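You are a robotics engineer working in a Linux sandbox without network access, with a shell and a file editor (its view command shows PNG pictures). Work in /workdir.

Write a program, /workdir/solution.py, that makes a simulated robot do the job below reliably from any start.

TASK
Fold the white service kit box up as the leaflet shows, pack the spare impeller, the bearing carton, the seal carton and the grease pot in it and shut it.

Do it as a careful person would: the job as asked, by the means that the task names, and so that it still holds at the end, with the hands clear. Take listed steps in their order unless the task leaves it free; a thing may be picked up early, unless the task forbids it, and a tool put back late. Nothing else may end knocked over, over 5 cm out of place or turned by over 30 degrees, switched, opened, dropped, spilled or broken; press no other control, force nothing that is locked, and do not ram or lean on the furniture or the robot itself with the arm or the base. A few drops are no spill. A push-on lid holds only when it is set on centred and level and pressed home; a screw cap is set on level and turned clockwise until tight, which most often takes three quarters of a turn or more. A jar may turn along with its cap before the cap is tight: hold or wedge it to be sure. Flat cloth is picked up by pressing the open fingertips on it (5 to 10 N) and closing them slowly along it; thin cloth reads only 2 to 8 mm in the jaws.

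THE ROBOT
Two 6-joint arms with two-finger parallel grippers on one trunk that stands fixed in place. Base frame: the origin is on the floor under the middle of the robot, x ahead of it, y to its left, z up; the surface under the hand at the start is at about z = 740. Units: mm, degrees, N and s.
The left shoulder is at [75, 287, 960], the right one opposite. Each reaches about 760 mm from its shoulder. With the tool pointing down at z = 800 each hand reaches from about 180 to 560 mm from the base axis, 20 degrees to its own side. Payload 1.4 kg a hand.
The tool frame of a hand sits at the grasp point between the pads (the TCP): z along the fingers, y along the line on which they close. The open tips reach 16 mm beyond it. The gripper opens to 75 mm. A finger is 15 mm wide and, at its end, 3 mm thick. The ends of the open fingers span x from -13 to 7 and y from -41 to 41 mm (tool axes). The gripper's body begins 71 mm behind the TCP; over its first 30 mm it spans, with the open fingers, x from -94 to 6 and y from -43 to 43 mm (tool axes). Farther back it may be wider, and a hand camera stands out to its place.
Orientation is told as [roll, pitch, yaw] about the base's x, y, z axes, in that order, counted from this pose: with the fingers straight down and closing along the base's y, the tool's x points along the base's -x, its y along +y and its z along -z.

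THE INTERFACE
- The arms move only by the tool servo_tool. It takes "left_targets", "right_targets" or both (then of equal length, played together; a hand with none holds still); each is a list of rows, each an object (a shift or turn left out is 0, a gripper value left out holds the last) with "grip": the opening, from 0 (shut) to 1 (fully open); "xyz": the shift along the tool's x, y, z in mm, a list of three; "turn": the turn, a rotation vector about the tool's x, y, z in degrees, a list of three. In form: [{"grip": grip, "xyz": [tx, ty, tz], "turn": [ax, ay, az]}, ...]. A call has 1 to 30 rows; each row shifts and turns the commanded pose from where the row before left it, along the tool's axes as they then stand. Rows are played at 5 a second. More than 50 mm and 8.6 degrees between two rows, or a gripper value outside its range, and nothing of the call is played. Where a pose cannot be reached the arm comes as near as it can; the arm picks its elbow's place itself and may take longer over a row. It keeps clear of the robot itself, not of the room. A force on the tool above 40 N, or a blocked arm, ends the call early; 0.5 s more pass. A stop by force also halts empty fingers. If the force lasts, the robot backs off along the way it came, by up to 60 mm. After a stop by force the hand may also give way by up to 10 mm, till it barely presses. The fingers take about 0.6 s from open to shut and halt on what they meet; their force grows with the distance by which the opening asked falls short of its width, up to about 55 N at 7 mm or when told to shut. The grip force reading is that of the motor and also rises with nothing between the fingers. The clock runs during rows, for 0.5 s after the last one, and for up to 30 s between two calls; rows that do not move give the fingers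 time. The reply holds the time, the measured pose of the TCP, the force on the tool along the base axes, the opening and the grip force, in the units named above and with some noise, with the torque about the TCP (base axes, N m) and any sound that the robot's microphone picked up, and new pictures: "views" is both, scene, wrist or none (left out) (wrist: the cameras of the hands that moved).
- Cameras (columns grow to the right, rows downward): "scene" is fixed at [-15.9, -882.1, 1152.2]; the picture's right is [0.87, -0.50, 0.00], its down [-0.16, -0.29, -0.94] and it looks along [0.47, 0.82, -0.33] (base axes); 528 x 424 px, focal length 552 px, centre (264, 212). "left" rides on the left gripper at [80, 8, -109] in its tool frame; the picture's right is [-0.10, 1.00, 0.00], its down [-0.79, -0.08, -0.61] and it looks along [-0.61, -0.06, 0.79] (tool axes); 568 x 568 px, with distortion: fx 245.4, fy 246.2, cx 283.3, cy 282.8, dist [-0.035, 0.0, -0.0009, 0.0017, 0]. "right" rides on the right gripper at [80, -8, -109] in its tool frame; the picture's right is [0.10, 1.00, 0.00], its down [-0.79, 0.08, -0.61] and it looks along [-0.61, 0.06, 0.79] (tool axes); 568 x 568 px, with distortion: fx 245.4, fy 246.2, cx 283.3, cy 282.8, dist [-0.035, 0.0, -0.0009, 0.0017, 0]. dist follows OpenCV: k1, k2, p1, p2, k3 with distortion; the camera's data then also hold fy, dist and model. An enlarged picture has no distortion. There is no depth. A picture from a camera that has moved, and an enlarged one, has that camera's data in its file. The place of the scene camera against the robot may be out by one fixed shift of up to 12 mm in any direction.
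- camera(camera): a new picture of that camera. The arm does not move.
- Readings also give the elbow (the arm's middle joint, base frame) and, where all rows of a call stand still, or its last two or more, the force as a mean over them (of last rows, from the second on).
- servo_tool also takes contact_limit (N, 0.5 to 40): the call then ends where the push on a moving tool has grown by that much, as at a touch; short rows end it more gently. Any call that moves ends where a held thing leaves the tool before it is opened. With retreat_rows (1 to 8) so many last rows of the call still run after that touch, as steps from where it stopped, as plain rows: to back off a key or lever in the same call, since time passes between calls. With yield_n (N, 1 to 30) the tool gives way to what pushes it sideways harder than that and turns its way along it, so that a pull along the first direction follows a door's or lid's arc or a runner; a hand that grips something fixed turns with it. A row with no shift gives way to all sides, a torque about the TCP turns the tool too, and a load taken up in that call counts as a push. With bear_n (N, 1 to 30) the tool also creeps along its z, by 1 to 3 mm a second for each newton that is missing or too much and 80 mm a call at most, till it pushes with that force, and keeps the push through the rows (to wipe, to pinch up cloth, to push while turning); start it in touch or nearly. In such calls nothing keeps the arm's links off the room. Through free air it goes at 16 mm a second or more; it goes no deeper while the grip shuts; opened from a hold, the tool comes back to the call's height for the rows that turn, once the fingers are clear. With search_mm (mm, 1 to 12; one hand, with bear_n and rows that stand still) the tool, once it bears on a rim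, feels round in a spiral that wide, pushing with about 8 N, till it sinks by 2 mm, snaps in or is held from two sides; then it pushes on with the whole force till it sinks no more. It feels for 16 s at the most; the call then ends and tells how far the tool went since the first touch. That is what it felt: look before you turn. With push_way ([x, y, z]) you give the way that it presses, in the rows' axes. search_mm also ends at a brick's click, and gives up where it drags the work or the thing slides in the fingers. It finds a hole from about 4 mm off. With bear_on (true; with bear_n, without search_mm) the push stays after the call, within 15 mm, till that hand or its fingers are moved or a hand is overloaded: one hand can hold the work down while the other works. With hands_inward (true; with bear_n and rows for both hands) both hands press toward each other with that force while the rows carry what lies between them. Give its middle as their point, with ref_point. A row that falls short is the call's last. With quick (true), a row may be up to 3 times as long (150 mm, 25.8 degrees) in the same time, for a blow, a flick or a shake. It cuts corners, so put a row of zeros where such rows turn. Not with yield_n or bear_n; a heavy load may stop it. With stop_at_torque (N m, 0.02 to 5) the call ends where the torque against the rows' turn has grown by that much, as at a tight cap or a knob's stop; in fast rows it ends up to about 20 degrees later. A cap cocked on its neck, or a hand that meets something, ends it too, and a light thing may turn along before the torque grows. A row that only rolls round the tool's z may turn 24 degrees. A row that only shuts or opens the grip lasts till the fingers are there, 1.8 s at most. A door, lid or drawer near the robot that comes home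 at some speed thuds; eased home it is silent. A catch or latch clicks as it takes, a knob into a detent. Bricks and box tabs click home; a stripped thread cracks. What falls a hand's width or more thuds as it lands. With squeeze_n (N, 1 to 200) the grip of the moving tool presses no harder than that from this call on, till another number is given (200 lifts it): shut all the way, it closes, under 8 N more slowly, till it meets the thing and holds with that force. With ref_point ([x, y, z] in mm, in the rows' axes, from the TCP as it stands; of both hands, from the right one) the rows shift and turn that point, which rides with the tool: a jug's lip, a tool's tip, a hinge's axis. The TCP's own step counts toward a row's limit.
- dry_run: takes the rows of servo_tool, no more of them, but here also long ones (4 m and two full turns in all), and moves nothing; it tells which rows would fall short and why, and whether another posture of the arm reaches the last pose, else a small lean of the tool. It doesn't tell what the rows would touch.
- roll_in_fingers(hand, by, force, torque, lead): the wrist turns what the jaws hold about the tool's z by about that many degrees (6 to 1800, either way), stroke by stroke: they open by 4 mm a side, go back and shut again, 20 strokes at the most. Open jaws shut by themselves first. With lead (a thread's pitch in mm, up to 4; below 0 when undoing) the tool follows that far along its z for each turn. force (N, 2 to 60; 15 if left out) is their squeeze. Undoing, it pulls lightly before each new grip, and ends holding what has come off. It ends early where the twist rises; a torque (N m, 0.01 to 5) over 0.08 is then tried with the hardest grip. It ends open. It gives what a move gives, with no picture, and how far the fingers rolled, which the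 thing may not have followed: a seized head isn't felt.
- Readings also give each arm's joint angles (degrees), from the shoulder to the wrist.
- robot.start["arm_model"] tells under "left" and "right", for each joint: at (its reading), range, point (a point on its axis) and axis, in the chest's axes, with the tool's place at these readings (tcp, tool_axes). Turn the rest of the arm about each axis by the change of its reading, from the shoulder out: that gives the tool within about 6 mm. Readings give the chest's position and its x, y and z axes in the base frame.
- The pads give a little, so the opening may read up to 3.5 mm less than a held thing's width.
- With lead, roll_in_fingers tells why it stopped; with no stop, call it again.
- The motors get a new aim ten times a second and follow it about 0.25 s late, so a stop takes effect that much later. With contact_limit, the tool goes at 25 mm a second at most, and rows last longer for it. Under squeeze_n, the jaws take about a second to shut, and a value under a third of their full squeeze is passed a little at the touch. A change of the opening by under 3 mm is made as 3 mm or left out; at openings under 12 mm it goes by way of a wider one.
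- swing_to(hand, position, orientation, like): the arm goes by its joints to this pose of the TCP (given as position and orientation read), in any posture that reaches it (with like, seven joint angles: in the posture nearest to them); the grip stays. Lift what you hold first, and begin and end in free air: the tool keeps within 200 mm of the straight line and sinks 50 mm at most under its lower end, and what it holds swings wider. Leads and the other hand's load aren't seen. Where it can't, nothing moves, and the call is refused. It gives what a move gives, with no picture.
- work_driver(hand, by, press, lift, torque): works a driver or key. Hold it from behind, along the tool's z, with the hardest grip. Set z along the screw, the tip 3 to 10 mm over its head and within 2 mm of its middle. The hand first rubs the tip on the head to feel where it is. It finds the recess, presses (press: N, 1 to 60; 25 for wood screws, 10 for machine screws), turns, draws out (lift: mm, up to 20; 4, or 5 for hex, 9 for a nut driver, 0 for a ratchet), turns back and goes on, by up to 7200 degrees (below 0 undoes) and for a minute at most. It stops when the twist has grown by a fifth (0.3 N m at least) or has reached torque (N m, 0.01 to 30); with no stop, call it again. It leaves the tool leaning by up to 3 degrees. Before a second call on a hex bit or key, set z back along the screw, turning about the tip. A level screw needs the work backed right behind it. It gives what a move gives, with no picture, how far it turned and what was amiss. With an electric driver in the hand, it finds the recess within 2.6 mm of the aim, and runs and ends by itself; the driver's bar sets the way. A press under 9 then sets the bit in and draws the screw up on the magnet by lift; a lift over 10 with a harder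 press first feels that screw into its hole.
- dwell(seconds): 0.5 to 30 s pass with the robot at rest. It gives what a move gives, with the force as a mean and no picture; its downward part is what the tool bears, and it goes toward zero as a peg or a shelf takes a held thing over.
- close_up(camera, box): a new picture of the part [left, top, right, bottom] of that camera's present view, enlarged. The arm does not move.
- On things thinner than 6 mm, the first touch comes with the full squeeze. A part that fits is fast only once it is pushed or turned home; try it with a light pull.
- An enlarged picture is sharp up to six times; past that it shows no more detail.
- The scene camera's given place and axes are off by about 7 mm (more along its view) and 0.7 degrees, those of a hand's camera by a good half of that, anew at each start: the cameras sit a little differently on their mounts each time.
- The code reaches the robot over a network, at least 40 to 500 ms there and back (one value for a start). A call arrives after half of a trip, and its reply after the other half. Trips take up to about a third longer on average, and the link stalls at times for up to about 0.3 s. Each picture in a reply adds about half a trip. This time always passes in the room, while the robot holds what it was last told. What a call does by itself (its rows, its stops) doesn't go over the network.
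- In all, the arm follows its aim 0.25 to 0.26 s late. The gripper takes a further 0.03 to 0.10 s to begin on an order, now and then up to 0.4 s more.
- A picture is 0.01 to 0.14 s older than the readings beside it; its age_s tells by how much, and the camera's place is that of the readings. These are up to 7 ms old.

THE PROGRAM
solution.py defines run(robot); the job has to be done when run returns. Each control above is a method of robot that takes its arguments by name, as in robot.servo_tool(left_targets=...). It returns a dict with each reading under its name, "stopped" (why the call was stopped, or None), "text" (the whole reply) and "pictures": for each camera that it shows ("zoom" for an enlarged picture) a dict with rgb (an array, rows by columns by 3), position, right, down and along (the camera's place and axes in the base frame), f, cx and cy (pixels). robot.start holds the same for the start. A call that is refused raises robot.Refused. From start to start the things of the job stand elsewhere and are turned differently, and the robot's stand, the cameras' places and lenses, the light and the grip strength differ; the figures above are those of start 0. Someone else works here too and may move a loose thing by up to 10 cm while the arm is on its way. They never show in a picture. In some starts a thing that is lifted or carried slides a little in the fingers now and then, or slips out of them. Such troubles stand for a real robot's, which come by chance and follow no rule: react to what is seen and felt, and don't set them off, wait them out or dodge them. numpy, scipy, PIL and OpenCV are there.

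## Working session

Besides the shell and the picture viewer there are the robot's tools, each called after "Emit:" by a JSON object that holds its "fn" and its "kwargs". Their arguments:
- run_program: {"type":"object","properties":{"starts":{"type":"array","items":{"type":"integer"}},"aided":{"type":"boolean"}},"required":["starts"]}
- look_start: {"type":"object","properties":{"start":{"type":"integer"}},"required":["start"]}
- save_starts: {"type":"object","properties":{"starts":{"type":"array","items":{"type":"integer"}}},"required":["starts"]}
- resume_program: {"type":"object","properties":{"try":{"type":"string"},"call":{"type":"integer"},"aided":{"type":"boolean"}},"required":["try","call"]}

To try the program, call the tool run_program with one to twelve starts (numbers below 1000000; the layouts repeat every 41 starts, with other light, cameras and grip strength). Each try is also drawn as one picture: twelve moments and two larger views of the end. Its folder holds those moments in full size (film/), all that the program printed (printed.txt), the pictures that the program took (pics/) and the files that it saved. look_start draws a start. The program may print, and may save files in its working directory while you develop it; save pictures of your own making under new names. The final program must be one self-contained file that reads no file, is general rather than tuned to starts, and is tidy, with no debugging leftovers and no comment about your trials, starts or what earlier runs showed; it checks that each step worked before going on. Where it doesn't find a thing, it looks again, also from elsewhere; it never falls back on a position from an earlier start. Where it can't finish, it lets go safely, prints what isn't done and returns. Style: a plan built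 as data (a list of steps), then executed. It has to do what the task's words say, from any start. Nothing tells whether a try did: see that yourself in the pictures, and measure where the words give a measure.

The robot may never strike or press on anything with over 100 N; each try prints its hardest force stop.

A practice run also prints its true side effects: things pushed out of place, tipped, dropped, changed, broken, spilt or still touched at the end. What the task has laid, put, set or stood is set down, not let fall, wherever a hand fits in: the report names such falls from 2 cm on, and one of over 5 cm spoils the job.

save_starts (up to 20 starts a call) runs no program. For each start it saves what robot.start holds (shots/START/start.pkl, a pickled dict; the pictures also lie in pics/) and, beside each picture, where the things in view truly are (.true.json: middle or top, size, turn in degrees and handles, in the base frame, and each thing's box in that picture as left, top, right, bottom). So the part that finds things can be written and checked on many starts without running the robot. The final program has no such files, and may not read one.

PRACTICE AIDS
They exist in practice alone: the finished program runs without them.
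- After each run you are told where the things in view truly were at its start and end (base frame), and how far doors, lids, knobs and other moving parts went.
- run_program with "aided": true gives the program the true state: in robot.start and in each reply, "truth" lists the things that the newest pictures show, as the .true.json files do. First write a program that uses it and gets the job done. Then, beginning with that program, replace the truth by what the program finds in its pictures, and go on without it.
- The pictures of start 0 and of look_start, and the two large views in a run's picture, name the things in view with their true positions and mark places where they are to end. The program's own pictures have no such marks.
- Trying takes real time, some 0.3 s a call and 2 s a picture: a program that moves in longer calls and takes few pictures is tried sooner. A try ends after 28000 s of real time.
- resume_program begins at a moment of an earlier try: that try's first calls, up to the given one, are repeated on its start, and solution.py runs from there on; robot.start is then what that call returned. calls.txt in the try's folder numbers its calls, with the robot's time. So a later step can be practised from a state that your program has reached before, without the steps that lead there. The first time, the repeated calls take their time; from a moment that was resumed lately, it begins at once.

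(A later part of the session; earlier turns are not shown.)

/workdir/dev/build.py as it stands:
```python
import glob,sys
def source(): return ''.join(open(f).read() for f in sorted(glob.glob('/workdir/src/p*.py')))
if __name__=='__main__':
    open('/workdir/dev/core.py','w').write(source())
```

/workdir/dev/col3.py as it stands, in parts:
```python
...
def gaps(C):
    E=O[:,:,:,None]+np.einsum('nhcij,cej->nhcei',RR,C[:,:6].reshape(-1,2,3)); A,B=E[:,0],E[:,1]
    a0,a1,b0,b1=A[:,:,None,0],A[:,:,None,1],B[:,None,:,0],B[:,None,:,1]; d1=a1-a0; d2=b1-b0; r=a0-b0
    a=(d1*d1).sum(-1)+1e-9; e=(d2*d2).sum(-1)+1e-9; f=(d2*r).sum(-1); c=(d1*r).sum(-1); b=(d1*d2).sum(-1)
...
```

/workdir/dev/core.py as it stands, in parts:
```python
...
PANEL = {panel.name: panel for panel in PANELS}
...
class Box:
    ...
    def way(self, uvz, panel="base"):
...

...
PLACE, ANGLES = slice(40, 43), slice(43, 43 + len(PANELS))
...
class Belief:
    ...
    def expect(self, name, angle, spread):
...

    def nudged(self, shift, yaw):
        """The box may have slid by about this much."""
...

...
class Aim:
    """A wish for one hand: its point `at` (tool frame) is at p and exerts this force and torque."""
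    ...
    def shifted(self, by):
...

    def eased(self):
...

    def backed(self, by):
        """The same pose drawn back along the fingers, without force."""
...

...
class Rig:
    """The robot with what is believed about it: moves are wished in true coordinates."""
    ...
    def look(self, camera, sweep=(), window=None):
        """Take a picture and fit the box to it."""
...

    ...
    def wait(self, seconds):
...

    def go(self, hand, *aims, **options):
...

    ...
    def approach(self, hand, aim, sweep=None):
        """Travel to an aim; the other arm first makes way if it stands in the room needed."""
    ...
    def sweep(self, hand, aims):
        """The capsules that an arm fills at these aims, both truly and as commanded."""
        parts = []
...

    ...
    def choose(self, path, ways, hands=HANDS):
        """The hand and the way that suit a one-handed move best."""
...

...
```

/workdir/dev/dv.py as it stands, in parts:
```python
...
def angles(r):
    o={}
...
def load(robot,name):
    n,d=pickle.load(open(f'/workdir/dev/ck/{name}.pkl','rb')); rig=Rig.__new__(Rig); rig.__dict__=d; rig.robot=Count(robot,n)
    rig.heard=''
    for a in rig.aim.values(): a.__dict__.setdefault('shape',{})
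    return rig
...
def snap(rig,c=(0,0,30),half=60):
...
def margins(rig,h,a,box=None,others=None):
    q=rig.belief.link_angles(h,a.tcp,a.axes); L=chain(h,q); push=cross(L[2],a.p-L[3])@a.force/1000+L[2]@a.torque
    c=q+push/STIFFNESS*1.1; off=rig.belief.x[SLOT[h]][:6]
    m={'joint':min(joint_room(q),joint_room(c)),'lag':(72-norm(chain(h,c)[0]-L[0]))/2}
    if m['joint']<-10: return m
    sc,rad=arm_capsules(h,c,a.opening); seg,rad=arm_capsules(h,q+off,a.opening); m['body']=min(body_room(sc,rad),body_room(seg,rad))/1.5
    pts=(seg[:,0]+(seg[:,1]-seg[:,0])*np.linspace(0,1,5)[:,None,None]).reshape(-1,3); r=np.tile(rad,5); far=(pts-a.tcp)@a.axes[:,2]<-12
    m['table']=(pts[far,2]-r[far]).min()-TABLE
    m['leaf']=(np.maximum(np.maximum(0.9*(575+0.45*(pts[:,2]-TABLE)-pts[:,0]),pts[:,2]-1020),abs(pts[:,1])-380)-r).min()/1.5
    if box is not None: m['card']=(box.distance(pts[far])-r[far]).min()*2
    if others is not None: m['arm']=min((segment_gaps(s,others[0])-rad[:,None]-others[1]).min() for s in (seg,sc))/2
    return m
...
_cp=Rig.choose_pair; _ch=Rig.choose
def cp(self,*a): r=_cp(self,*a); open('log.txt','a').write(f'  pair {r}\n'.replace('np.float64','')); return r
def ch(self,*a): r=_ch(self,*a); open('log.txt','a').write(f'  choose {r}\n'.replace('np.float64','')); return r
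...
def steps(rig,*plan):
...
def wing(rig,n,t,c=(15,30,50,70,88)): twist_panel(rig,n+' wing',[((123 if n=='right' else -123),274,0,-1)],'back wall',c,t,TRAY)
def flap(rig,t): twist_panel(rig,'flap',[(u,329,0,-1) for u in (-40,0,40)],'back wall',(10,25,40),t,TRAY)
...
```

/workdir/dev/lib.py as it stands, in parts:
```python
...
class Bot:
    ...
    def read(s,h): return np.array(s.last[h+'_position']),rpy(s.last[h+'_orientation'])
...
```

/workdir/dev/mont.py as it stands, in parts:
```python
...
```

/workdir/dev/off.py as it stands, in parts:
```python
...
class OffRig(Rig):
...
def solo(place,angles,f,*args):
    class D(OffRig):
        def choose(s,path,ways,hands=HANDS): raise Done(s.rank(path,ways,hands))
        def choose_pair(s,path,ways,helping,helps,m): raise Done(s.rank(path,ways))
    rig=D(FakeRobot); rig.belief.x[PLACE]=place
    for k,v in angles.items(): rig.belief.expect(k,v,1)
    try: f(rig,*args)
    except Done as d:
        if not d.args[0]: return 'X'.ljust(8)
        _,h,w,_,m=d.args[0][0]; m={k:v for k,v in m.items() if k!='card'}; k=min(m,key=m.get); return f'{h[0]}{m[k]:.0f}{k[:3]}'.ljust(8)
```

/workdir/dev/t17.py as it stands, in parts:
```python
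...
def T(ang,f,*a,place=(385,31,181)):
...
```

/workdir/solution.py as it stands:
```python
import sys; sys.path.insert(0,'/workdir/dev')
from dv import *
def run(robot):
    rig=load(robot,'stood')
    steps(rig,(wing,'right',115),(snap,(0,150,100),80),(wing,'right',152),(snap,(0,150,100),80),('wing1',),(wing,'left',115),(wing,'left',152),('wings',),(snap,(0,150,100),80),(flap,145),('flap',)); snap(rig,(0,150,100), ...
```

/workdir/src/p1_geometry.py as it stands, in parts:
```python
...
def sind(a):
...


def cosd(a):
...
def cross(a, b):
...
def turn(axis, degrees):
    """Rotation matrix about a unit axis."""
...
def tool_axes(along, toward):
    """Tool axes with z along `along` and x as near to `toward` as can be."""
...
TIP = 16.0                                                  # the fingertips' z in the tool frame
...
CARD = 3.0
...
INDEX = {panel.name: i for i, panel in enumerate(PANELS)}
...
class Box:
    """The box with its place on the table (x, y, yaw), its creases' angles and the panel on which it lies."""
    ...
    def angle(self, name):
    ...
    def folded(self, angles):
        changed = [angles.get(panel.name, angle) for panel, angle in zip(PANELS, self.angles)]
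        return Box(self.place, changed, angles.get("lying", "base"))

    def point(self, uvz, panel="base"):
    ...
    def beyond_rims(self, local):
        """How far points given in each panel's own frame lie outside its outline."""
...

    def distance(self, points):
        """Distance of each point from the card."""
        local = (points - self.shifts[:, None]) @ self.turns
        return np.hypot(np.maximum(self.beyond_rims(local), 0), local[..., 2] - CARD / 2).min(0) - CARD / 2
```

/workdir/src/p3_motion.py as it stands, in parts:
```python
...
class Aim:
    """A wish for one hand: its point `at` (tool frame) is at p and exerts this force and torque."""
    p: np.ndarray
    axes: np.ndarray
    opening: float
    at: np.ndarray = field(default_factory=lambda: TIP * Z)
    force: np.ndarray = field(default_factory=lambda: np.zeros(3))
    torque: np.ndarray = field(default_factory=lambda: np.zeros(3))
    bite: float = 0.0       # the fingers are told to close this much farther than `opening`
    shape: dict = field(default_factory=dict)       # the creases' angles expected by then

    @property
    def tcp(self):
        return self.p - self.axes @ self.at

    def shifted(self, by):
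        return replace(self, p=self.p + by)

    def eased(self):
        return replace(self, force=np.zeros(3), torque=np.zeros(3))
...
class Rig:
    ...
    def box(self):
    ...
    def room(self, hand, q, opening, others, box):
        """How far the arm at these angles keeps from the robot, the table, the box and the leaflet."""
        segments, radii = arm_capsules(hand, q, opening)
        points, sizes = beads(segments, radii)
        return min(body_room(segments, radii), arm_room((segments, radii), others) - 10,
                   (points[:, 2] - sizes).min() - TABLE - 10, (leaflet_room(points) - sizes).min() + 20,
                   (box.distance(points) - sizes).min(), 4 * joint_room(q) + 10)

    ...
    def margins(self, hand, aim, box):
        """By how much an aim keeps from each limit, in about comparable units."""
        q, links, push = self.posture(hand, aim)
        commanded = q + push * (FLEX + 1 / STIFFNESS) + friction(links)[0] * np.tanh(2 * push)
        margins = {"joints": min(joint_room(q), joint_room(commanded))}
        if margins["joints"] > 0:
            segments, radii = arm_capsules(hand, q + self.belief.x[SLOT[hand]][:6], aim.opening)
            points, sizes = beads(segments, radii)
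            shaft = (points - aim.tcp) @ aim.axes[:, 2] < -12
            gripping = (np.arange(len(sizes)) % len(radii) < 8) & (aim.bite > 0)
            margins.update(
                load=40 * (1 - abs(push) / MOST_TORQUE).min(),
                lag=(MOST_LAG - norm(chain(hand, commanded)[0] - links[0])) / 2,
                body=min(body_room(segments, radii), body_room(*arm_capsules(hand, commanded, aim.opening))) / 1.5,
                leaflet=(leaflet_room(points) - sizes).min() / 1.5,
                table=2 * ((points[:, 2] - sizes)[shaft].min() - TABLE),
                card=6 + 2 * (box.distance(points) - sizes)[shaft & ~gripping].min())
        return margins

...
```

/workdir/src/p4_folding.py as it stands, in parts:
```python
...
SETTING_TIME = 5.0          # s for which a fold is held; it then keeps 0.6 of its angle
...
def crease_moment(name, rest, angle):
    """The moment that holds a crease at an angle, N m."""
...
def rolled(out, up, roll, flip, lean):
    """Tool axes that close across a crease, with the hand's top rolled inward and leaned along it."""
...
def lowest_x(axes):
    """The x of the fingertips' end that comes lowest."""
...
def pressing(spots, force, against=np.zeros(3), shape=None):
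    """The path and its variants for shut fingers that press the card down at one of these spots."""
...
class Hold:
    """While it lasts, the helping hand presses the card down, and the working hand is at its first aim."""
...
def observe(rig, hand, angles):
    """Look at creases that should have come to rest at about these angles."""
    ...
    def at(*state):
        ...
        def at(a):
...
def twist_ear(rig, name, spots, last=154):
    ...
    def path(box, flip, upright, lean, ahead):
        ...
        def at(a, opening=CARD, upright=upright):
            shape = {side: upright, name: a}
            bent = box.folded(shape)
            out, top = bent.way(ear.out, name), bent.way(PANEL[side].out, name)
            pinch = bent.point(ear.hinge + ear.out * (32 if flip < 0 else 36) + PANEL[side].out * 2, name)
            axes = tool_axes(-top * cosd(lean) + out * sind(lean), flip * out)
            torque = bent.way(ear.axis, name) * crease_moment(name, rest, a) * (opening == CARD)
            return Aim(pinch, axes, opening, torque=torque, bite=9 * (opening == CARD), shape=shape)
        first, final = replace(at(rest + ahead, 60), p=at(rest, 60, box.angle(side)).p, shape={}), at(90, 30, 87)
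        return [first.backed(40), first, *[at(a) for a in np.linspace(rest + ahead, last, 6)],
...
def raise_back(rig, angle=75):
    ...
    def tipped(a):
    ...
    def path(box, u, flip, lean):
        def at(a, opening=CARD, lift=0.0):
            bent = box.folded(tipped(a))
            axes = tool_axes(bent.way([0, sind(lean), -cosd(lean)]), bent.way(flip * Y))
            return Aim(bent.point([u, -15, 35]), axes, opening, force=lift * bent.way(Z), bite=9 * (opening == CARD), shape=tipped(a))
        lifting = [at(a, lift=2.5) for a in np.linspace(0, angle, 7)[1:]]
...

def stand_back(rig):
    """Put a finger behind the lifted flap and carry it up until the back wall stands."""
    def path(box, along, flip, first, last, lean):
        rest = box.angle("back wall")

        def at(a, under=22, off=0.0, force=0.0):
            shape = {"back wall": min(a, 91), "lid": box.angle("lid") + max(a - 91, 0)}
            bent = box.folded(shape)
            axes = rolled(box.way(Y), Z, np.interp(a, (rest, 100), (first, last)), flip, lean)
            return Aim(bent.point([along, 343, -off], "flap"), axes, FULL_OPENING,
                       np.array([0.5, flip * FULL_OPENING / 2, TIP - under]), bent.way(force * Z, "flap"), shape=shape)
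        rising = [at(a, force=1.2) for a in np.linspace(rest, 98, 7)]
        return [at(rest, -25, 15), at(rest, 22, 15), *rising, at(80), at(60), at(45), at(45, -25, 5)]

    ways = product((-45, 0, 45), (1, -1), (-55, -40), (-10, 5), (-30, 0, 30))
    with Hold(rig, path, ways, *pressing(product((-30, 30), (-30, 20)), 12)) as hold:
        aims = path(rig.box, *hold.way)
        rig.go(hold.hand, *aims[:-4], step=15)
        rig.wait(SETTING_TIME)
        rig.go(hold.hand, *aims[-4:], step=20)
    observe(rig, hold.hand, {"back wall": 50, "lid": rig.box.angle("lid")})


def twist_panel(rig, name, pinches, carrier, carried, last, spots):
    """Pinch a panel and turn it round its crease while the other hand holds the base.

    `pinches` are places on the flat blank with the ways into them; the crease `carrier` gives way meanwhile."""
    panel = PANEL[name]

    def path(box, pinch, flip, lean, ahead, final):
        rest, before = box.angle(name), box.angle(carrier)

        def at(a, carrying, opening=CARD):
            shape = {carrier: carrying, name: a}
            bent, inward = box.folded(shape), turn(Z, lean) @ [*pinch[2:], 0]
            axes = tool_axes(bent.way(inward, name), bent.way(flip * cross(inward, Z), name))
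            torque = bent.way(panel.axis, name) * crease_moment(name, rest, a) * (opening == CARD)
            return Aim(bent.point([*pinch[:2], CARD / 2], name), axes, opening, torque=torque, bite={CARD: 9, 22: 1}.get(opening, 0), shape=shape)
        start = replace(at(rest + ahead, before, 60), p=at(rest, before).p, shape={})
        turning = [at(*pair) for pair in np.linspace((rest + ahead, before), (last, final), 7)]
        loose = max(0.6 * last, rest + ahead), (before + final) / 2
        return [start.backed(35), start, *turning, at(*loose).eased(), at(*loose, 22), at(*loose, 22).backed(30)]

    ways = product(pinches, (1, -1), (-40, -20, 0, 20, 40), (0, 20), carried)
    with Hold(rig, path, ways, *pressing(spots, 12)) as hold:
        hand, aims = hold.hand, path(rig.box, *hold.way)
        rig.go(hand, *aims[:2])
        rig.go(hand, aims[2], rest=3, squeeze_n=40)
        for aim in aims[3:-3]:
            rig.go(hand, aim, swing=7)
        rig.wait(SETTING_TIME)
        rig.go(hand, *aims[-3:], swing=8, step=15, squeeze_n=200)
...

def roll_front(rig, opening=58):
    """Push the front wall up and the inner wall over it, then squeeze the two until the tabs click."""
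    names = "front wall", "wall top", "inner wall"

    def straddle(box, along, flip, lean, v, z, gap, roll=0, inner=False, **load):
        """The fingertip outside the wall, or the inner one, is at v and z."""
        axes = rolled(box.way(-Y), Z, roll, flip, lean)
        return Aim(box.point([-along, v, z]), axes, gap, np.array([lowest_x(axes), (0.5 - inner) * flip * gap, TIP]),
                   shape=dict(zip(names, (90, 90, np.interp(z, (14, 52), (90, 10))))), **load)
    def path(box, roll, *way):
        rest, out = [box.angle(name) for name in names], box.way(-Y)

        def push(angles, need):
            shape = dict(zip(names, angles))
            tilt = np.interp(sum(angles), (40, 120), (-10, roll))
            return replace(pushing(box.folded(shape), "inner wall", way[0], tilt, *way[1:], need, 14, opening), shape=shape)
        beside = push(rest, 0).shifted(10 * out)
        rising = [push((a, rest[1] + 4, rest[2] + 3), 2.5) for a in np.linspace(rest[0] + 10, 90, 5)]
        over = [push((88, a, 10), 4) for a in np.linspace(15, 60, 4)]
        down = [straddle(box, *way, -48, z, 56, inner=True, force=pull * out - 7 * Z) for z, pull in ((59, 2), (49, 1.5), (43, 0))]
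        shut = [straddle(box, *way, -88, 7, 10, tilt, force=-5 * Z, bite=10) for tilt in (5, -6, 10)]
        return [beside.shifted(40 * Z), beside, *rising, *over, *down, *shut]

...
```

```bash
cd /workdir/dev; python3 -c "
from t17 import *
for lid in (20,40):
 B={'back wall':44,'lid':lid}
 for pl in ((365,31,181),(390,31,181)):
  print(lid,pl);T(B,dv.wing,'left',152,place=pl);T(B,dv.wing,'right',152,place=pl);T({**B,'right wing':90,'left wing':90},dv.flap,145,place=pl)" | sed 's/np.float64//g'
```

```text
20 (365, 31, 181)
wing ('left', 152) (-1, ('right', (((-123, 274, 0, -1), -1, 0, 0, 70), ((30, -30), 180, 0.1, -0.4))), {'joints': 1, 'card': 9})
wing ('right', 152) None
right (-14, 'l', ((123, 274, 0, -1), -1, -40, 20, 70), {'joints': (-14, 0), 'body': (9, 3)}) (-6, 'r', ((123, 274, 0, -1), -1, 0, 0, 15), {'joints': (-4, 8), 'card': (1, 2)}) H (17, 'l', ((30, -30), 90, 0.1, -0.4), {}) (19, 'r', ((30, 20), 225, -0.2, 0.4), {})
flap (145,) (-4, ('right', (((-40, 329, 0, -1), -1, -40, 0, 10), ((30, -30), 180, 0.1, -0.4))), {'joints': 1, 'card': 3, 'gap': 6})
20 (390, 31, 181)
wing ('left', 152) None
left (-25, 'l', ((-123, 274, 0, -1), 1, -20, 0, 88), {'joints': (-25, 11)}) (-12, 'r', ((-123, 274, 0, -1), -1, 0, 0, 70), {'joints': (-12, 5)}) H (17, 'l', ((30, -30), 135, 0.4, 0), {}) (18, 'r', ((30, 20), 225, -0.2, 0.4), {})
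wing ('right', 152) None
right (-16, 'l', ((123, 274, 0, -1), -1, -40, 20, 70), {'joints': (-16, 8)}) (-5, 'r', ((123, 274, 0, -1), -1, -20, 20, 15), {'joints': (-4, 8)}) H (17, 'l', ((30, -30), 135, 0.4, 0), {}) (18, 'r', ((30, 20), 225, -0.2, 0.4), {})
flap (145,) (-4, ('right', (((0, 329, 0, -1), -1, -40, 0, 10), ((-30, -30), 135, 0.1, -0.4))), {'joints': 2, 'card': 0, 'gap': 13})
40 (365, 31, 181)
wing ('left', 152) None
left (-15, 'l', ((-123, 274, 0, -1), 1, -20, 0, 88), {'joints': (-15, 11)}) (-10, 'r', ((-123, 274, 0, -1), -1, -20, 20, 50), {'joints': (-9, 8), 'card': (2, 6)}) H (17, 'l', ((30, -30), 90, 0.1, -0.4), {}) (14, 'r', ((30, -30), 225, -0.2, 0.4), {})
wing ('right', 152) (4, ('right', (((123, 274, 0, -1), 1, 0, 20, 30), ((30, -30), 90, -0.2, -0.4))), {'joints': 9, 'card': 9})
flap (145,) None
145 (-10, 'l', ((-40, 329, 0, -1), -1, -20, 20, 10), {'joints': (-10, 8)}) (-31, 'r', ((40, 329, 0, -1), 1, -40, 0, 10), {'joints': (-31, 8), 'body': (-1, 6)}) H (17, 'l', ((30, -30), 90, 0.1, -0.4), {}) (14, 'r', ((30, -30), 225, -0.2, 0.4), {})
40 (390, 31, 181)
wing ('left', 152) None
left (-14, 'l', ((-123, 274, 0, -1), 1, -20, 0, 88), {'joints': (-14, 11)}) (-14, 'r', ((-123, 274, 0, -1), -1, 0, 0, 50), {'joints': (-14, 11)}) H (17, 'l', ((30, -30), 135, 0.4, 0), {}) (16, 'r', ((30, 20), 225, 0.4, 0), {})
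wing ('right', 152) (2, ('right', (((123, 274, 0, -1), 1, 0, 20, 30), ((30, -30), 180, 0.1, 0))), {'joints': 4, 'card': 9})
flap (145,) None
145 (-8, 'l', ((-40, 329, 0, -1), -1, -40, 20, 10), {'joints': (-8, 8)}) (-38, 'r', ((40, 329, 0, -1), 1, -40, 0, 10), {'joints': (-38, 8)}) H (17, 'l', ((30, -30), 135, 0.4, 0), {}) (16, 'r', ((30, 20), 225, 0.4, 0), {})
```

```bash
cd /workdir && cat >> dev/dv.py <<'E'
_mg=Rig.margins; SLACK={}
def mg(self,*a):
    m=_mg(self,*a); return {k:v+SLACK.get(k,0) for k,v in m.items()}
Rig.margins=mg
E
cat >> dev/off.py <<'E'
def fromck(name):
    n,d=pickle.load(open(f'/workdir/dev/ck/{name}.pkl','rb')); b=d['belief']; return b
def probe2(belief,angles,f,*args):
    import copy
    rig=OffRig(FakeRobot); rig.belief=copy.deepcopy(belief)
    for k,v in angles.items(): rig.belief.expect(k,v,1)
    try: f(rig,*args)
    except Done as d:
        r=d.args[0]; print(f.__name__,args[:2],r and str((round(r[0]),r[1:3],{k:int(v) for k,v in r[3].items() if v<15})).replace('np.float64',''))
E
cd dev; python3 -c "
from off import *
import dv
dv.SLACK['card']=10
b=fromck('stood')
probe2(b,{},dv.wing,'right',115);probe2(b,{'right wing':68},dv.wing,'right',152);probe2(b,{},dv.wing,'left',115);probe2(b,{'left wing':68},dv.wing,'left',152);probe2(b,{'left wing':90,'right wing':90},dv.flap,150)
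"; rm -f log.txt
```

```text
wing ('right', 115) (8, ('right', (((123, 274, 0, -1), -1, 0, 0, 30), ((30, -30), 135, 0.1, 0))), {'card': 8})
wing ('right', 152) (9, ('right', (((123, 274, 0, -1), 1, 0, 20, 50), ((30, -30), 135, 0.1, 0))), {'joints': 11})
wing ('left', 115) (5, ('right', (((-123, 274, 0, -1), -1, -20, 0, 70), ((30, -30), 90, -0.2, -0.4))), {'joints': 13, 'card': 7})
wing ('left', 152) (9, ('right', (((-123, 274, 0, -1), 1, 0, 0, 50), ((30, -30), 135, 0.1, 0))), {'card': 11})
flap (150,) (7, ('right', (((0, 329, 0, -1), -1, -20, 20, 10), ((30, -30), 180, 0.1, -0.4))), {'card': 13, 'gap': 14})
```

```bash
cd /workdir && sed -i "s/    rig=load(robot,'stood')/    rig=load(robot,'stood'); SLACK['card']=10/; s/(flap,145)/(flap,150)/" solution.py
```

```text
(no output)
```

Emit:
{"fn": "resume_program", "kwargs": {"try": "059_start0", "call": 322, "aided": true}}

```text
start 0: the program ran to its end; ended at 687 s after 14 calls; force stops 0; side effects: sk box right dust is still touched; sk box flap is still touched; picture: runs/061_start0/film.png
truly, at the start (base frame, mm): white service kit box middle [428.0, 18.0, 741.0], turned -175.0 degrees; spare impeller middle [639.0, 179.0, 749.0], turned 109.0 degrees; white service kit box inside top [428.0, 16.0, 743.0], turned -175.0 degrees; bearing carton middle [424.0, 270.0, 748.0], turned -92.0 degrees; seal carton middle [508.0, -498.0, 749.0], turned -111.0 degrees; grease pot middle [302.0, -366.0, 749.0], turned -155.0 degrees; white service kit box right lid wing middle [334.0, -213.0, 741.0], turned to 0.0 degrees (shut 90.0, open 0.0); white service kit box lid middle [446.0, -201.0, 741.0], turned to 0.0 degrees (shut 90.0, open 0.0); white service kit box lid flap middle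 [454.0, -303.0, 741.0], turned to 0.0 degrees (shut 90.0, open 0.0); white service kit box right back ear middle [315.0, -104.0, 741.0], turned to 0.0 degrees (shut 90.0, open 0.0); white service kit box right front ear middle [297.0, 120.0, 741.0], turned to -0.0 degrees (shut 90.0, open 0.0); white service kit box back wall middle [437.0, -94.0, 741.0], turned to -0.0 degrees (shut 90.0, open 0.0); white service kit box right side middle [306.0, 8.0, 741.0], turned to 0.0 degrees (shut 90.0, open 0.0); white service kit box left lid wing middle [557.0, -195.0, 741.0], turned to 0.0 degrees (shut 90.0, open 0.0); white service kit box front wall middle [419.0, 130.0, 741.0], turned to -0.0 degrees (shut 90.0, open 0.0); white service kit box wall top middle [416.0, 158.0, 741.0], turned to -0.0 degrees (shut 90.0, open 0.0)
truly, at the end (base frame, mm): white service kit box middle [387.0, 32.0, 743.0], turned -179.0 degrees; spare impeller middle [639.0, 179.0, 749.0], turned 109.0 degrees; white service kit box inside top [387.0, 30.0, 744.0], turned -179.0 degrees; bearing carton middle [424.0, 270.0, 748.0], turned -92.0 degrees; seal carton middle [508.0, -498.0, 749.0], turned -111.0 degrees; grease pot middle [302.0, -366.0, 749.0], turned -155.0 degrees; white service kit box right lid wing middle [289.0, -164.0, 831.0], turned to 53.3 degrees (shut 90.0, open 0.0); white service kit box wall top middle [385.0, 115.0, 794.0], turned to 80.9 degrees (shut 90.0, open 0.0); white service kit box inner wall middle [385.0, 112.0, 770.0], turned to 98.2 degrees (shut 90.0, open 0.0); white service kit box front wall middle [385.0, 119.0, 769.0], turned to 89.5 degrees (shut 90.0, open 0.0); white service kit box right side middle [290.0, 29.0, 770.0], turned to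 89.6 degrees (shut 90.0, open 0.0); white service kit box lid flap middle [396.0, -257.0, 855.0], turned to -34.2 degrees (shut 90.0, open 0.0); white service kit box right back ear middle [321.0, -53.0, 769.0], turned to 90.0 degrees (shut 90.0, open 0.0); white service kit box left front ear middle [453.0, 117.0, 768.0], turned to 89.6 degrees (shut 90.0, open 0.0); white service kit box lid middle [393.0, -167.0, 814.0], turned to -2.3 degrees (shut 90.0, open 0.0); white service kit box left side middle [484.0, 34.0, 767.0], turned to 88.7 degrees (shut 90.0, open 0.0)
truly, parts that move: white service kit box right lid wing turns from 90 (shut) to 0 (open) degrees: 0 at the start, 0 to 54.2 on the way, 53.3 at the end; white service kit box lid turns from 90 (shut) to 0 (open) degrees: 0 at the start, -6.7 to 0 on the way, -2.3 at the end; white service kit box lid flap turns from 90 (shut) to 0 (open) degrees: 0 at the start, -34.5 to 0.9 on the way, -34.2 at the end; white service kit box right back ear turns from 90 (shut) to 0 (open) degrees: 0 at the start, 0 to 90 on the way, 90 at the end; white service kit box right front ear turns from 90 (shut) to 0 (open) degrees: -0 at the start, -0 to -0 on the way, -0 at the end; white service kit box back wall turns from 90 (shut) to 0 (open) degrees: -0 at the start, -0 to 39 on the way, 38.5 at the end; white service kit box right side turns from 90 (shut) to 0 (open) degrees: 0 at the start, 0 to 89.7 on the way, 89.6 at the end; white service kit box left lid wing turns from 90 (shut) to 0 (open) degrees: 0 at the start, 0 to 0 on the way, 0 at the end
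ODD 334 stopped in row 3 (right hand): the held thing left the tool; the commanded pose is now the measured one []
TROUBLE wing ['right'] stopped in row 3 (right hand): the held thing left the tool; the commanded pose is now the measured one
```

```bash
cd /workdir && dev/lg | tail -9; python3 dev/mont.py - right,zoom : 520
```

```text
326 land l@31,-30,12 e1,0,-1 r-1,0,0 F-1,-1,0 w0/42
327 land l@31,-31,1 e1,-1,-2 r0,0,0 F0,0,-3 w0/42
328 land l@31,-30,2 e0,1,1 r0,0,0 F0,0,-16 w0/42
330 twist_pan r@125,233,121 e2,1,2 r0,0,0 F0,0,-1 w60/0
331 twist_pan r@125,231,119 e2,-1,0 r0,0,0 F0,-2,-1 w2/33
332 twist_pan r@124,232,119 e3,3,-4 r1,7,6 F-5,-1,-2 w2/36 RW=10 FL=-8
333 twist_pan r@113,233,117 e-3,6,-10 r3,11,7 F-4,-1,-1 w9/36 RW=23 FL=-15 LID=-6
334 twist_pan r@105,232,122 e0,0,0 r0,0,0 F-1,-2,0 w2/30 RW=54 FL=-34
335 __exit__ l@25,-26,71 e-3,1,0 r0,1,0 F-1,-1,0 w0/42 box387,32,743,-179,1 LID=-2
/workdir/runs/061_start0 3
```

View /workdir/view/a.png

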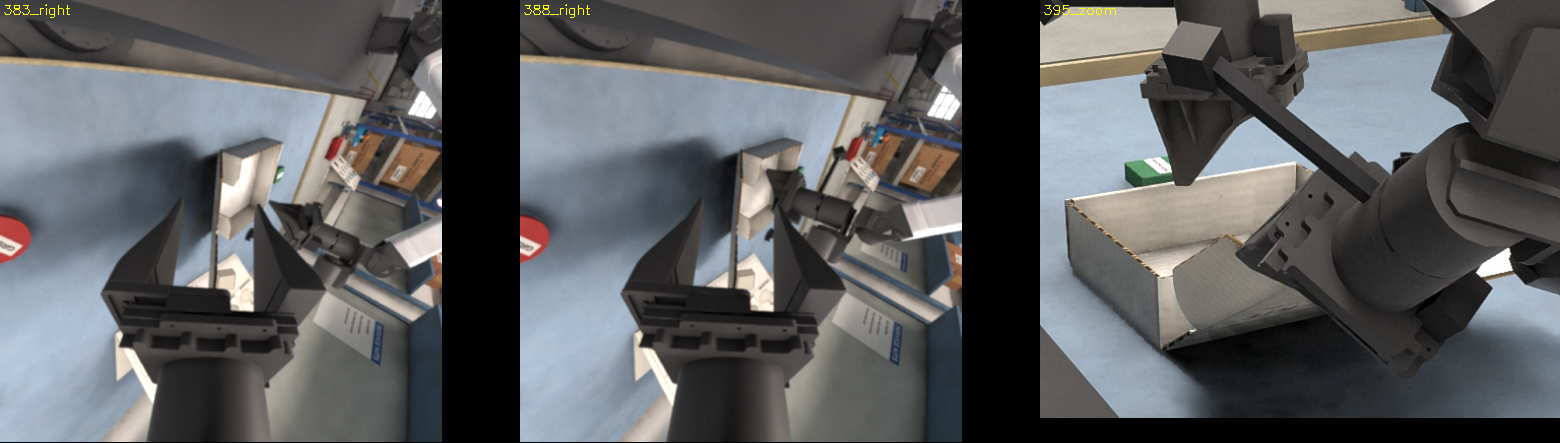

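```bash
cd /workdir
python3 - <<'E'
p='src/p1_geometry.py'; s=open(p).read()
s=s.replace('''    def distance(self, points):
        """Distance of each point from the card."""
        local = (points - self.shifts[:, None]) @ self.turns
        return np.hypot(np.maximum(self.beyond_rims(local), 0), local[..., 2] - CARD / 2).min(0) - CARD / 2''','''    def distances(self, points):
        """Distance of each point from each panel."""
        local = (points - self.shifts[:, None]) @ self.turns
        return np.hypot(np.maximum(self.beyond_rims(local), 0), local[..., 2] - CARD / 2) - CARD / 2''')
open(p,'w').write(s)
p='src/p3_motion.py'; s=open(p).read()
s=s.replace("(box.distance(points) - sizes).min(), 4 *","(box.distances(points) - sizes).min(), 4 *")
s=s.replace('''            gripping = (np.arange(len(sizes)) % len(radii) < 8) & (aim.bite > 0)
''','''            gaps, fingers = box.distances(points) - sizes, np.arange(len(sizes)) % len(radii) < 8
            for name in aim.touching:
                gaps[INDEX[name], fingers] = np.inf
''')
s=s.replace("card=6 + 2 * (box.distance(points) - sizes)[shaft & ~gripping].min())","card=6 + 2 * gaps[:, shaft].min())")
s=s.replace('''expected by then
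''','''expected by then
    touching: tuple = ()    # the panels that the fingers may touch
''')
open(p,'w').write(s)
p='src/p4_folding.py'; s=open(p).read()
s=s.replace("bite={CARD: 9, 22: 1}.get(opening, 0), shape=shape)","bite=9 * (opening == CARD), shape=shape, touching=(name,))")
s=s.replace("bite=9 * (opening == CARD), shape=shape)\n        first, final","bite=9 * (opening == CARD), shape=shape, touching=(name, side))\n        first, final")
s=s.replace("bite=9 * (opening == CARD), shape=tipped(a))","bite=9 * (opening == CARD),\n                       shape=tipped(a), touching=(\"left side\", \"right side\"))")
s=s.replace("force=-5 * Z, bite=10) for tilt","force=-5 * Z, bite=10, touching=names) for tilt")
s=s.replace("at(rest + ahead, before, 60), p=at(rest, before).p, shape={})","at(rest + ahead, before, 40), p=at(rest, before).p, shape={})")
s=s.replace("ways = product(pinches, (1, -1), (-40, -20, 0, 20, 40), (0, 20), carried)","ways = product(pinches, (1, -1), (-45, -30, -15, 0, 15, 30, 45), (0, 20), carried)")
open(p,'w').write(s)
E
sed -i 's/box.distance(pts\[far\])/box.distances(pts[far])/' dev/dv.py; sed -i "s/    for a in rig.aim.values(): a.__dict__.setdefault('shape',{})/    for a in rig.aim.values(): a.__dict__.setdefault('shape',{}); a.__dict__.setdefault('touching',())/" dev/dv.py
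sed -i "s/m={k:v for k,v in m.items() if k!='card'}; k=min/k=min/; s/return f'{h\[0\]}{m\[k\]:.0f}{k\[:3\]}'.ljust(8)/return f'{h[0]}{m[k]:.0f}{k[:3]}'.ljust(8)/" dev/off.py
python3 dev/build.py; cd dev; cat > t18.py <<'E'
from t17 import *
from multiprocessing import Pool
def row(a):
    pl,B=a; B={**S,**B}
    return f'{pl} {B["back wall"]},{B.get("lid",0)} '+' '.join([solo(pl,B,dv.wing,'right',152),solo(pl,B,dv.wing,'right',100),solo(pl,{**B,'right wing':58},dv.wing,'right',152),'|',solo(pl,B,dv.wing,'left',152),solo(pl,B,dv.wing,'left',100),solo(pl,{**B,'left wing':58},dv.wing,'left',152),'|',solo(pl,{**B,'right wing':90,'left wing':90},dv.flap,150)])
if __name__=='__main__':
    J=[((x,y,w),B) for B in ({'back wall':39},{'back wall':42,'lid':22}) for y in (30,120) for x in (360,400) for w in (160,180,200)]
    for r in Pool(2).imap(row,J): print(r)
E
time python3 t18.py
```

```text
(360, 30, 160) 39,0 X        X        X        | r9car    r37joi   r9car    | X       
(360, 30, 180) 39,0 X        X        r3joi    | r3joi    r11joi   r3joi    | r10car  
(360, 30, 200) 39,0 X        r14bod   X        | X        X        X        | r16joi  
(400, 30, 160) 39,0 X        X        X        | r9car    r37joi   r9car    | X       
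(400, 30, 180) 39,0 X        X        r5joi    | X        r9car    r0joi    | r10car  
(400, 30, 200) 39,0 X        r18joi   X        | X        X        X        | r15joi  
(360, 120, 160) 39,0 X        X        X        | r9car    r38loa   r9car    | X       
(360, 120, 180) 39,0 X        X        r9car    | r2joi    r29joi   r2joi    | X       
(360, 120, 200) 39,0 X        r19joi   X        | X        X        X        | r17joi  
(400, 120, 160) 39,0 X        X        X        | r9car    r37loa   r9car    | X       
(400, 120, 180) 39,0 X        X        r9car    | X        r11lea   X        | X       
(400, 120, 200) 39,0 X        r22joi   X        | X        X        X        | r17joi  
(360, 30, 160) 42,22 X        X        r3bod    | r9car    r32joi   r9car    | X       
(360, 30, 180) 42,22 X        X        r9car    | r4joi    r9car    r4joi    | X       
(360, 30, 200) 42,22 X        r8car    r9car    | X        X        X        | X       
(400, 30, 160) 42,22 X        r9car    r9car    | r9car    r29joi   r9car    | X       
(400, 30, 180) 42,22 X        r5bod    r9car    | X        r9car    X        | X       
(400, 30, 200) 42,22 X        r20joi   r9car    | X        X        X        | X       
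(360, 120, 160) 42,22 X        X        r6bod    | r9car    r37loa   r9car    | X       
(360, 120, 180) 42,22 r9car    r10joi   r9car    | r1joi    r9joi    r1joi    | X       
(360, 120, 200) 42,22 X        r13bod   r9car    | X        X        X        | X       
(400, 120, 160) 42,22 X        r9car    r9car    | r9car    r33joi   r9car    | X       
(400, 120, 180) 42,22 r2joi    r9bod    r9car    | X        r9car    X        | X       
(400, 120, 200) 42,22 X        r20joi   r9car    | X        X        X        | X       
real	1m9.430s
user	2m15.714s
sys	0m0.230s
```

```bash
cd /workdir && python3 - <<'E'
p='src/p4_folding.py'; s=open(p).read()
a=s.index('def twist_panel'); b=s.index('def roll_front')
s=s[:a]+'''def twist_panel(rig, name, pinches, carried, last):
    """Pinch a panel of the lid and turn it round its crease while the other hand holds the base.

    `pinches` are places on the flat blank; `carried` are the angles by which the lid may give way meanwhile."""
    panel, moving = PANEL[name], (name, "back wall", "lid")

    def path(box, pinch, flip, lean, ahead, given):
        rest = np.array([box.angle(crease) for crease in moving])

        def at(angles, opening=CARD):
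            shape = dict(zip(moving, angles))
            bent, inward = box.folded(shape), turn(Z, lean) @ -Y
            axes = tool_axes(bent.way(inward, name), bent.way(flip * cross(inward, Z), name))
            torque = bent.way(panel.axis, name) * crease_moment(name, rest[0], angles[0]) * (opening == CARD)
            return Aim(bent.point([*pinch, CARD / 2], name), axes, opening, torque=torque, bite=9 * (opening == CARD),
                       shape=shape, touching=(name,))
        first, final = rest + [ahead, 0, 0], np.array([last, *(rest[1:] + given * np.array([0.6, 0.4]))])
        start = replace(at(first, 40), p=at(rest).p, shape={})
        loose = max(0.6 * last, first[0]), *(rest[1:] + final[1:]) / 2
        return [start.backed(35), start, *map(at, np.linspace(first, final, 7)), at(loose).eased(), at(loose, 22), at(loose, 22).backed(30)]

    ways = product(pinches, (1, -1), (-45, -30, -15, 0, 15, 30, 45), (0, 20), carried)
    with Hold(rig, path, ways, *pressing(product((-30, 30), (-30, 20)), 12)) as hold:
        hand, aims = hold.hand, path(rig.box, *hold.way)
        rig.go(hand, *aims[:2])
        rig.go(hand, aims[2], rest=3, squeeze_n=40)
        for aim in aims[3:-3]:
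            rig.go(hand, aim, swing=7, persist=2)
        rig.wait(SETTING_TIME)
        rig.go(hand, *aims[-3:], swing=8, step=15, squeeze_n=200, persist=2)
    observe(rig, hand, {name: 0.6 * last, "back wall": rig.box.angle("back wall"), "lid": rig.box.angle("lid")})


'''+s[b:]
open(p,'w').write(s)
p='dev/dv.py'; s=open(p).read()
import re
s=re.sub(r"def wing\(.*\n","def wing(rig,n,t,c=(-20,0,20)): twist_panel(rig,n+' wing',[((123 if n=='right' else -123),274)],c,t)\n",s)
s=re.sub(r"def flap\(.*\n","def flap(rig,t,c=(-20,-40,-60)): twist_panel(rig,'flap',[(u,329) for u in (-40,40)],c,t)\n",s)
open(p,'w').write(s)
E
python3 dev/build.py; cd dev; cat > t18.py <<'E'
from t17 import *
from multiprocessing import Pool
def row(a):
    pl,B=a; B={**S,**B}; W={**B,'right wing':90,'left wing':90}
    return f'{pl} {B["back wall"]},{B.get("lid",0)} '+' '.join([solo(pl,B,dv.wing,'right',152),'|',solo(pl,B,dv.wing,'left',152),'|',solo(pl,W,dv.flap,150),solo(pl,W,dv.flap,110)])
if __name__=='__main__':
    J=[((x,y,w),B) for B in ({'back wall':42,'lid':22},{'back wall':46,'lid':40}) for y in (30,120) for x in (390,425) for w in (135,150,165)]
    for r in Pool(2).imap(row,J): print(r)
E
time python3 t18.py
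```

```text
(390, 30, 135) 42,22 X        | r9car    | X        l18bod  
(390, 30, 150) 42,22 X        | r9car    | X        r17joi  
(390, 30, 165) 42,22 X        | r9car    | X        r31joi  
(425, 30, 135) 42,22 X        | r9car    | l9joi    l28joi  
(425, 30, 150) 42,22 X        | r9car    | X        l26car  
(425, 30, 165) 42,22 r9car    | r9car    | X        r38loa  
(390, 120, 135) 42,22 X        | r9car    | X        l18bod  
(390, 120, 150) 42,22 X        | r9car    | X        l30joi  
(390, 120, 165) 42,22 X        | r9car    | X        l26car  
(425, 120, 135) 42,22 X        | r9car    | l4joi    l28joi  
(425, 120, 150) 42,22 X        | r9car    | l11joi   l29joi  
(425, 120, 165) 42,22 r9car    | r9car    | l5bod    r38loa  
(390, 30, 135) 46,40 r9car    | r9car    | X        l30bod  
(390, 30, 150) 46,40 r8bod    | r9car    | X        l37bod  
(390, 30, 165) 46,40 r9car    | X        | l9bod    l35joi  
(425, 30, 135) 46,40 r9car    | r9car    | l13joi   l33joi  
(425, 30, 150) 46,40 r9car    | r2joi    | l13joi   l35joi  
(425, 30, 165) 46,40 r9car    | X        | l11car   l30bod  
(390, 120, 135) 46,40 X        | r9car    | X        l28joi  
(390, 120, 150) 46,40 r8bod    | r3joi    | l2joi    l37bod  
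(390, 120, 165) 46,40 r9car    | X        | l4joi    l38loa  
(425, 120, 135) 46,40 r2joi    | r9joi    | l3joi    l26joi  
(425, 120, 150) 46,40 r9car    | X        | l5joi    l38loa  
(425, 120, 165) 46,40 r9car    | X        | l4joi    l38loa  
real	0m35.845s
user	1m9.905s
sys	0m0.148s
```

```bash
cd /workdir
python3 - <<'E'
p='src/p4_folding.py'; s=open(p).read()
a=s.index('def stand_back'); b=s.index('def twist_panel')
s=s[:a]+'''def holding_wall(force, shape):
    """The path and its variants for shut fingers that press on the front wall's top, out of the lid's way."""
    def path(box, u, heading, lean, aside):
        axes = tool_axes(box.way([aside, sind(lean), -cosd(lean)]), box.way(turn(Z, heading) @ X))
        aim = Aim(box.point([u, -83.5, 54]), axes, 0, np.array([lowest_x(axes), 0, TIP]), -force * Z, shape=shape)
        return [aim, aim.backed(15).shifted(20 * Z)]
    return path, product((-40, 0, 40), range(0, 360, 90), (30, 45, 60), (-0.5, 0, 0.5))


def swing_lid(rig, last=158):
    """Put the shut fingers behind the lifted lid and push it up and over, so that both its creases set."""
    def shape(a):
        return {"back wall": min(a, 90), "lid": max(a - 90, 0)}

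    def path(box, along, flip, first, lean):
        rest = box.angle("back wall") + box.angle("lid")

        def at(a, off=0.0, force=1.5, deep=1):
            bent = box.folded(shape(a))
            roll, under = np.interp(a, (20, 100, 160), (first, -25, -10)), np.interp(a, (20, 60, 150), (15, 20, 80))
            gap = max(under * sind(roll + 90 - a), 0) + 4 + off
            axes = rolled(box.way(Y), Z, roll, flip, lean)
            return Aim(bent.point([along, 343 - under * deep, -gap], "flap"), axes, 0, force=bent.way(force * Z, "flap"),
                       shape=shape(a), touching=("flap",))
        back = [replace(at(a, force=0), shape={}, touching=("flap", "lid")) for a in np.linspace(last, 80, 4)[1:]]
        return [at(rest, 12, 0, -1.5), at(rest, 12, 0), *map(at, np.linspace(rest, last, 10)), *back, back[-1].backed(40)]

    ways = product((-45, 0, 45), (1, -1), (-55, -40), (-30, 0, 30))
    with Hold(rig, path, ways, *holding_wall(10, shape(last + 5))) as hold:
        aims = path(rig.box, *hold.way)
        rig.go(hold.hand, *aims[:-4], step=15)
        rig.wait(SETTING_TIME)
        rig.go(hold.hand, *aims[-4:], step=20)
    observe(rig, hold.hand, {"back wall": 46, "lid": 40})


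def carry(rig, goal):
    """Pinch a standing wall and slide the box to a new place."""
    change = np.array(goal) - rig.box.place
    change[2] = (change[2] + 180) % 360 - 180

    def path(box, u, v, flip, lean):
        thick = CARD if abs(u) > 90 else 10
        axes = rolled(box.way(X if thick == CARD else Y), Z, 0, flip, lean)
        first = Aim(box.point([u, v, 36]), axes, thick, bite=9, touching=tuple(INDEX))
        aims = []
        for share in np.linspace(0, 1, 5):
            moved = Box(box.place + change * share, box.angles)
            aims.append(replace(first, p=moved.point([u, v, 36]), axes=moved.axes @ box.axes.T @ axes, shape={"place": tuple(moved.place)}))
        before, after = (replace(aim, opening=30, bite=0) for aim in (aims[0], aims[-1]))
        return [before.backed(40), before, *aims, after, after.backed(40)]

    spots = (-96.5, -30), (96.5, -30), (-30, -83.2), (30, -83.2)
    hand, way = rig.choose(path, [(*spot, flip, lean) for spot, flip, lean in product(spots, (1, -1), (-30, 0, 30))])
    aims = path(rig.box, *way)
    rig.approach(hand, aims[0], rig.sweep(hand, aims))
    rig.look(hand)
    aims = path(rig.box, *way)
    rig.go(hand, *aims[:2])
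    rig.go(hand, aims[2], rest=3, squeeze_n=30)
    rig.go(hand, *aims[3:-2], step=12, rest=2)
    rig.belief.x[PLACE] += change
    rig.go(hand, *aims[-2:], squeeze_n=200)
    rig.belief.nudged(4, 3)
    observe(rig, hand, {})


'''+s[b:]
open(p,'w').write(s)
p='src/p1_geometry.py'; s=open(p).read()
s=s.replace('return Box(self.place, changed, angles.get("lying", "base"))','return Box(angles.get("place", self.place), changed, angles.get("lying", "base"))')
open(p,'w').write(s)
E
python3 dev/build.py; cd dev; python3 -c "
from t17 import *
T({'back wall':22},swing_lid)
B={'back wall':46,'lid':40}
T(B,carry,(415,30,140))
pl=(415,30,140)
T(B,dv.wing,'left',152,place=pl);T({**B,'left wing':90},dv.wing,'right',152,place=pl);T({**B,'right wing':90,'left wing':90},dv.flap,150,place=pl)" | sed 's/np.float64//g'
```

```text
swing_lid () (14, ('right', ((-45, -1, -40, -30), (-40, 0, 60, -0.5))), {})
carry ((415, 30, 140),) (37, ('left', (-30, -83.2, -1, -30)), {})
wing ('left', 152) (5, ('right', (((-123, 274), -1, 0, 0, -20), ((30, 20), 90, -0.2, -0.4))), {'joints': 11, 'card': 9})
wing ('right', 152) (4, ('right', (((123, 274), 1, 0, 0, -20), ((30, -30), 90, -0.2, -0.4))), {'body': 12, 'card': 9})
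flap (150,) None
150 (5, 'l', ((40, 329), -1, -15, 20, -60), {'body': (8, 8)}) (-24, 'r', ((-40, 329), 1, -45, 20, -60), {'joints': (-24, 11)}) H (17, 'l', ((30, 20), 135, 0.1, -0.4), {}) (13, 'r', ((-30, 20), 270, -0.2, 0.4), {})
```

```bash
cd /workdir && cat > solution.py <<'E'
import sys; sys.path.insert(0,'/workdir/dev')
from dv import *
def run(robot):
    rig=load(robot,'back')
    steps(rig,(swing_lid,),('stood',),(carry,(418,30,142)),('turned',),(wing,'left',152),(snap,(0,120,120),80),(wing,'right',152),('wings',)); snap(rig,(0,120,120),80)
E
```

```text
(no output)
```

Emit:
{"fn": "resume_program", "kwargs": {"try": "057_start0", "call": 308, "aided": true}}

```text
start 0: the program ran to its end; ended at 716 s after 48 calls; force stops 0; side effects: none; picture: runs/062_start0/film.png
truly, at the start (base frame, mm): white service kit box middle [428.0, 18.0, 741.0], turned -175.0 degrees; spare impeller middle [639.0, 179.0, 749.0], turned 109.0 degrees; white service kit box inside top [428.0, 16.0, 743.0], turned -175.0 degrees; bearing carton middle [424.0, 270.0, 748.0], turned -92.0 degrees; seal carton middle [508.0, -498.0, 749.0], turned -111.0 degrees; grease pot middle [302.0, -366.0, 749.0], turned -155.0 degrees; white service kit box right lid wing middle [334.0, -213.0, 741.0], turned to 0.0 degrees (shut 90.0, open 0.0); white service kit box lid middle [446.0, -201.0, 741.0], turned to 0.0 degrees (shut 90.0, open 0.0); white service kit box lid flap middle [454.0, -303.0, 741.0], turned to 0.0 degrees (shut 90.0, open 0.0); white service kit box right back ear middle [315.0, -104.0, 741.0], turned to 0.0 degrees (shut 90.0, open 0.0); white service kit box right front ear middle [297.0, 120.0, 741.0], turned to -0.0 degrees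 (shut 90.0, open 0.0); white service kit box back wall middle [437.0, -94.0, 741.0], turned to -0.0 degrees (shut 90.0, open 0.0); white service kit box right side middle [306.0, 8.0, 741.0], turned to 0.0 degrees (shut 90.0, open 0.0); white service kit box left lid wing middle [557.0, -195.0, 741.0], turned to 0.0 degrees (shut 90.0, open 0.0); white service kit box front wall middle [419.0, 130.0, 741.0], turned to -0.0 degrees (shut 90.0, open 0.0); white service kit box wall top middle [416.0, 158.0, 741.0], turned to -0.0 degrees (shut 90.0, open 0.0)
truly, at the end (base frame, mm): white service kit box middle [419.0, 25.0, 741.0], turned 142.0 degrees; spare impeller middle [639.0, 179.0, 749.0], turned 109.0 degrees; white service kit box inside top [418.0, 24.0, 743.0], turned 142.0 degrees; bearing carton middle [424.0, 270.0, 748.0], turned -92.0 degrees; seal carton middle [508.0, -498.0, 749.0], turned -111.0 degrees; grease pot middle [302.0, -366.0, 749.0], turned -155.0 degrees; white service kit box right side middle [342.0, 84.0, 767.0], turned to 89.2 degrees (shut 90.0, open 0.0); white service kit box right back ear middle [314.0, 1.0, 767.0], turned to 90.6 degrees (shut 90.0, open 0.0); white service kit box left lid wing middle [387.0, -168.0, 849.0], turned to 88.7 degrees (shut 90.0, open 0.0); white service kit box lid flap middle [261.0, -179.0, 903.0], turned to -4.4 degrees (shut 90.0, open 0.0); white service kit box wall top middle [470.0, 91.0, 793.0], turned to 80.2 degrees (shut 90.0, open 0.0); white service kit box back wall middle [354.0, -59.0, 758.0], turned to 40.7 degrees (shut 90.0, open 0.0); white service kit box inner wall middle [467.0, 88.0, 769.0], turned to 98.9 degrees (shut 90.0, open 0.0); white service kit box front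 wall middle [472.0, 94.0, 767.0], turned to 89.5 degrees (shut 90.0, open 0.0); white service kit box right front ear middle [416.0, 132.0, 767.0], turned to 89.6 degrees (shut 90.0, open 0.0); white service kit box left back ear middle [422.0, -83.0, 768.0], turned to 90.5 degrees (shut 90.0, open 0.0)
truly, parts that move: white service kit box right lid wing turns from 90 (shut) to 0 (open) degrees: 0 at the start, 0 to 1.3 on the way, 1.3 at the end; white service kit box lid turns from 90 (shut) to 0 (open) degrees: 0 at the start, -0.8 to 16.6 on the way, 4.7 at the end; white service kit box lid flap turns from 90 (shut) to 0 (open) degrees: 0 at the start, -15.4 to 0.8 on the way, -4.4 at the end; white service kit box right back ear turns from 90 (shut) to 0 (open) degrees: 0 at the start, 0 to 111.9 on the way, 90.6 at the end; white service kit box right front ear turns from 90 (shut) to 0 (open) degrees: -0 at the start, -0 to 89.6 on the way, 89.6 at the end; white service kit box back wall turns from 90 (shut) to 0 (open) degrees: -0 at the start, -0 to 91.3 on the way, 40.7 at the end; white service kit box right side turns from 90 (shut) to 0 (open) degrees: 0 at the start, 0 to 89.7 on the way, 89.2 at the end; white service kit box left lid wing turns from 90 (shut) to 0 (open) degrees: 0 at the start, -0.1 to 151.6 on the way, 88.7 at the end
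t659 swing_lid  FW=90/90 IW=98/98 LBE=91/90 LID=3/3 LS=89/89 RS=89/89 WT=81/81 d(-2,2,-0.4)@407,40,180
CK stood 062_start0 call 323 t 659.1
t675 carry  BW=36/36 RBE=91/91 RFE=90/90 d(-0,3,-0.2)@419,25,142
CK turned 062_start0 call 332 t 674.7
t714 wing left BW=41/41 FL=-4/-4 LW=89/89 d(2,3,-0.1)@419,25,142
t714 snap  d(2,3,-0.1)@419,25,142
TROUBLE wing ['right'] the arms can't do that together where the box lies
```

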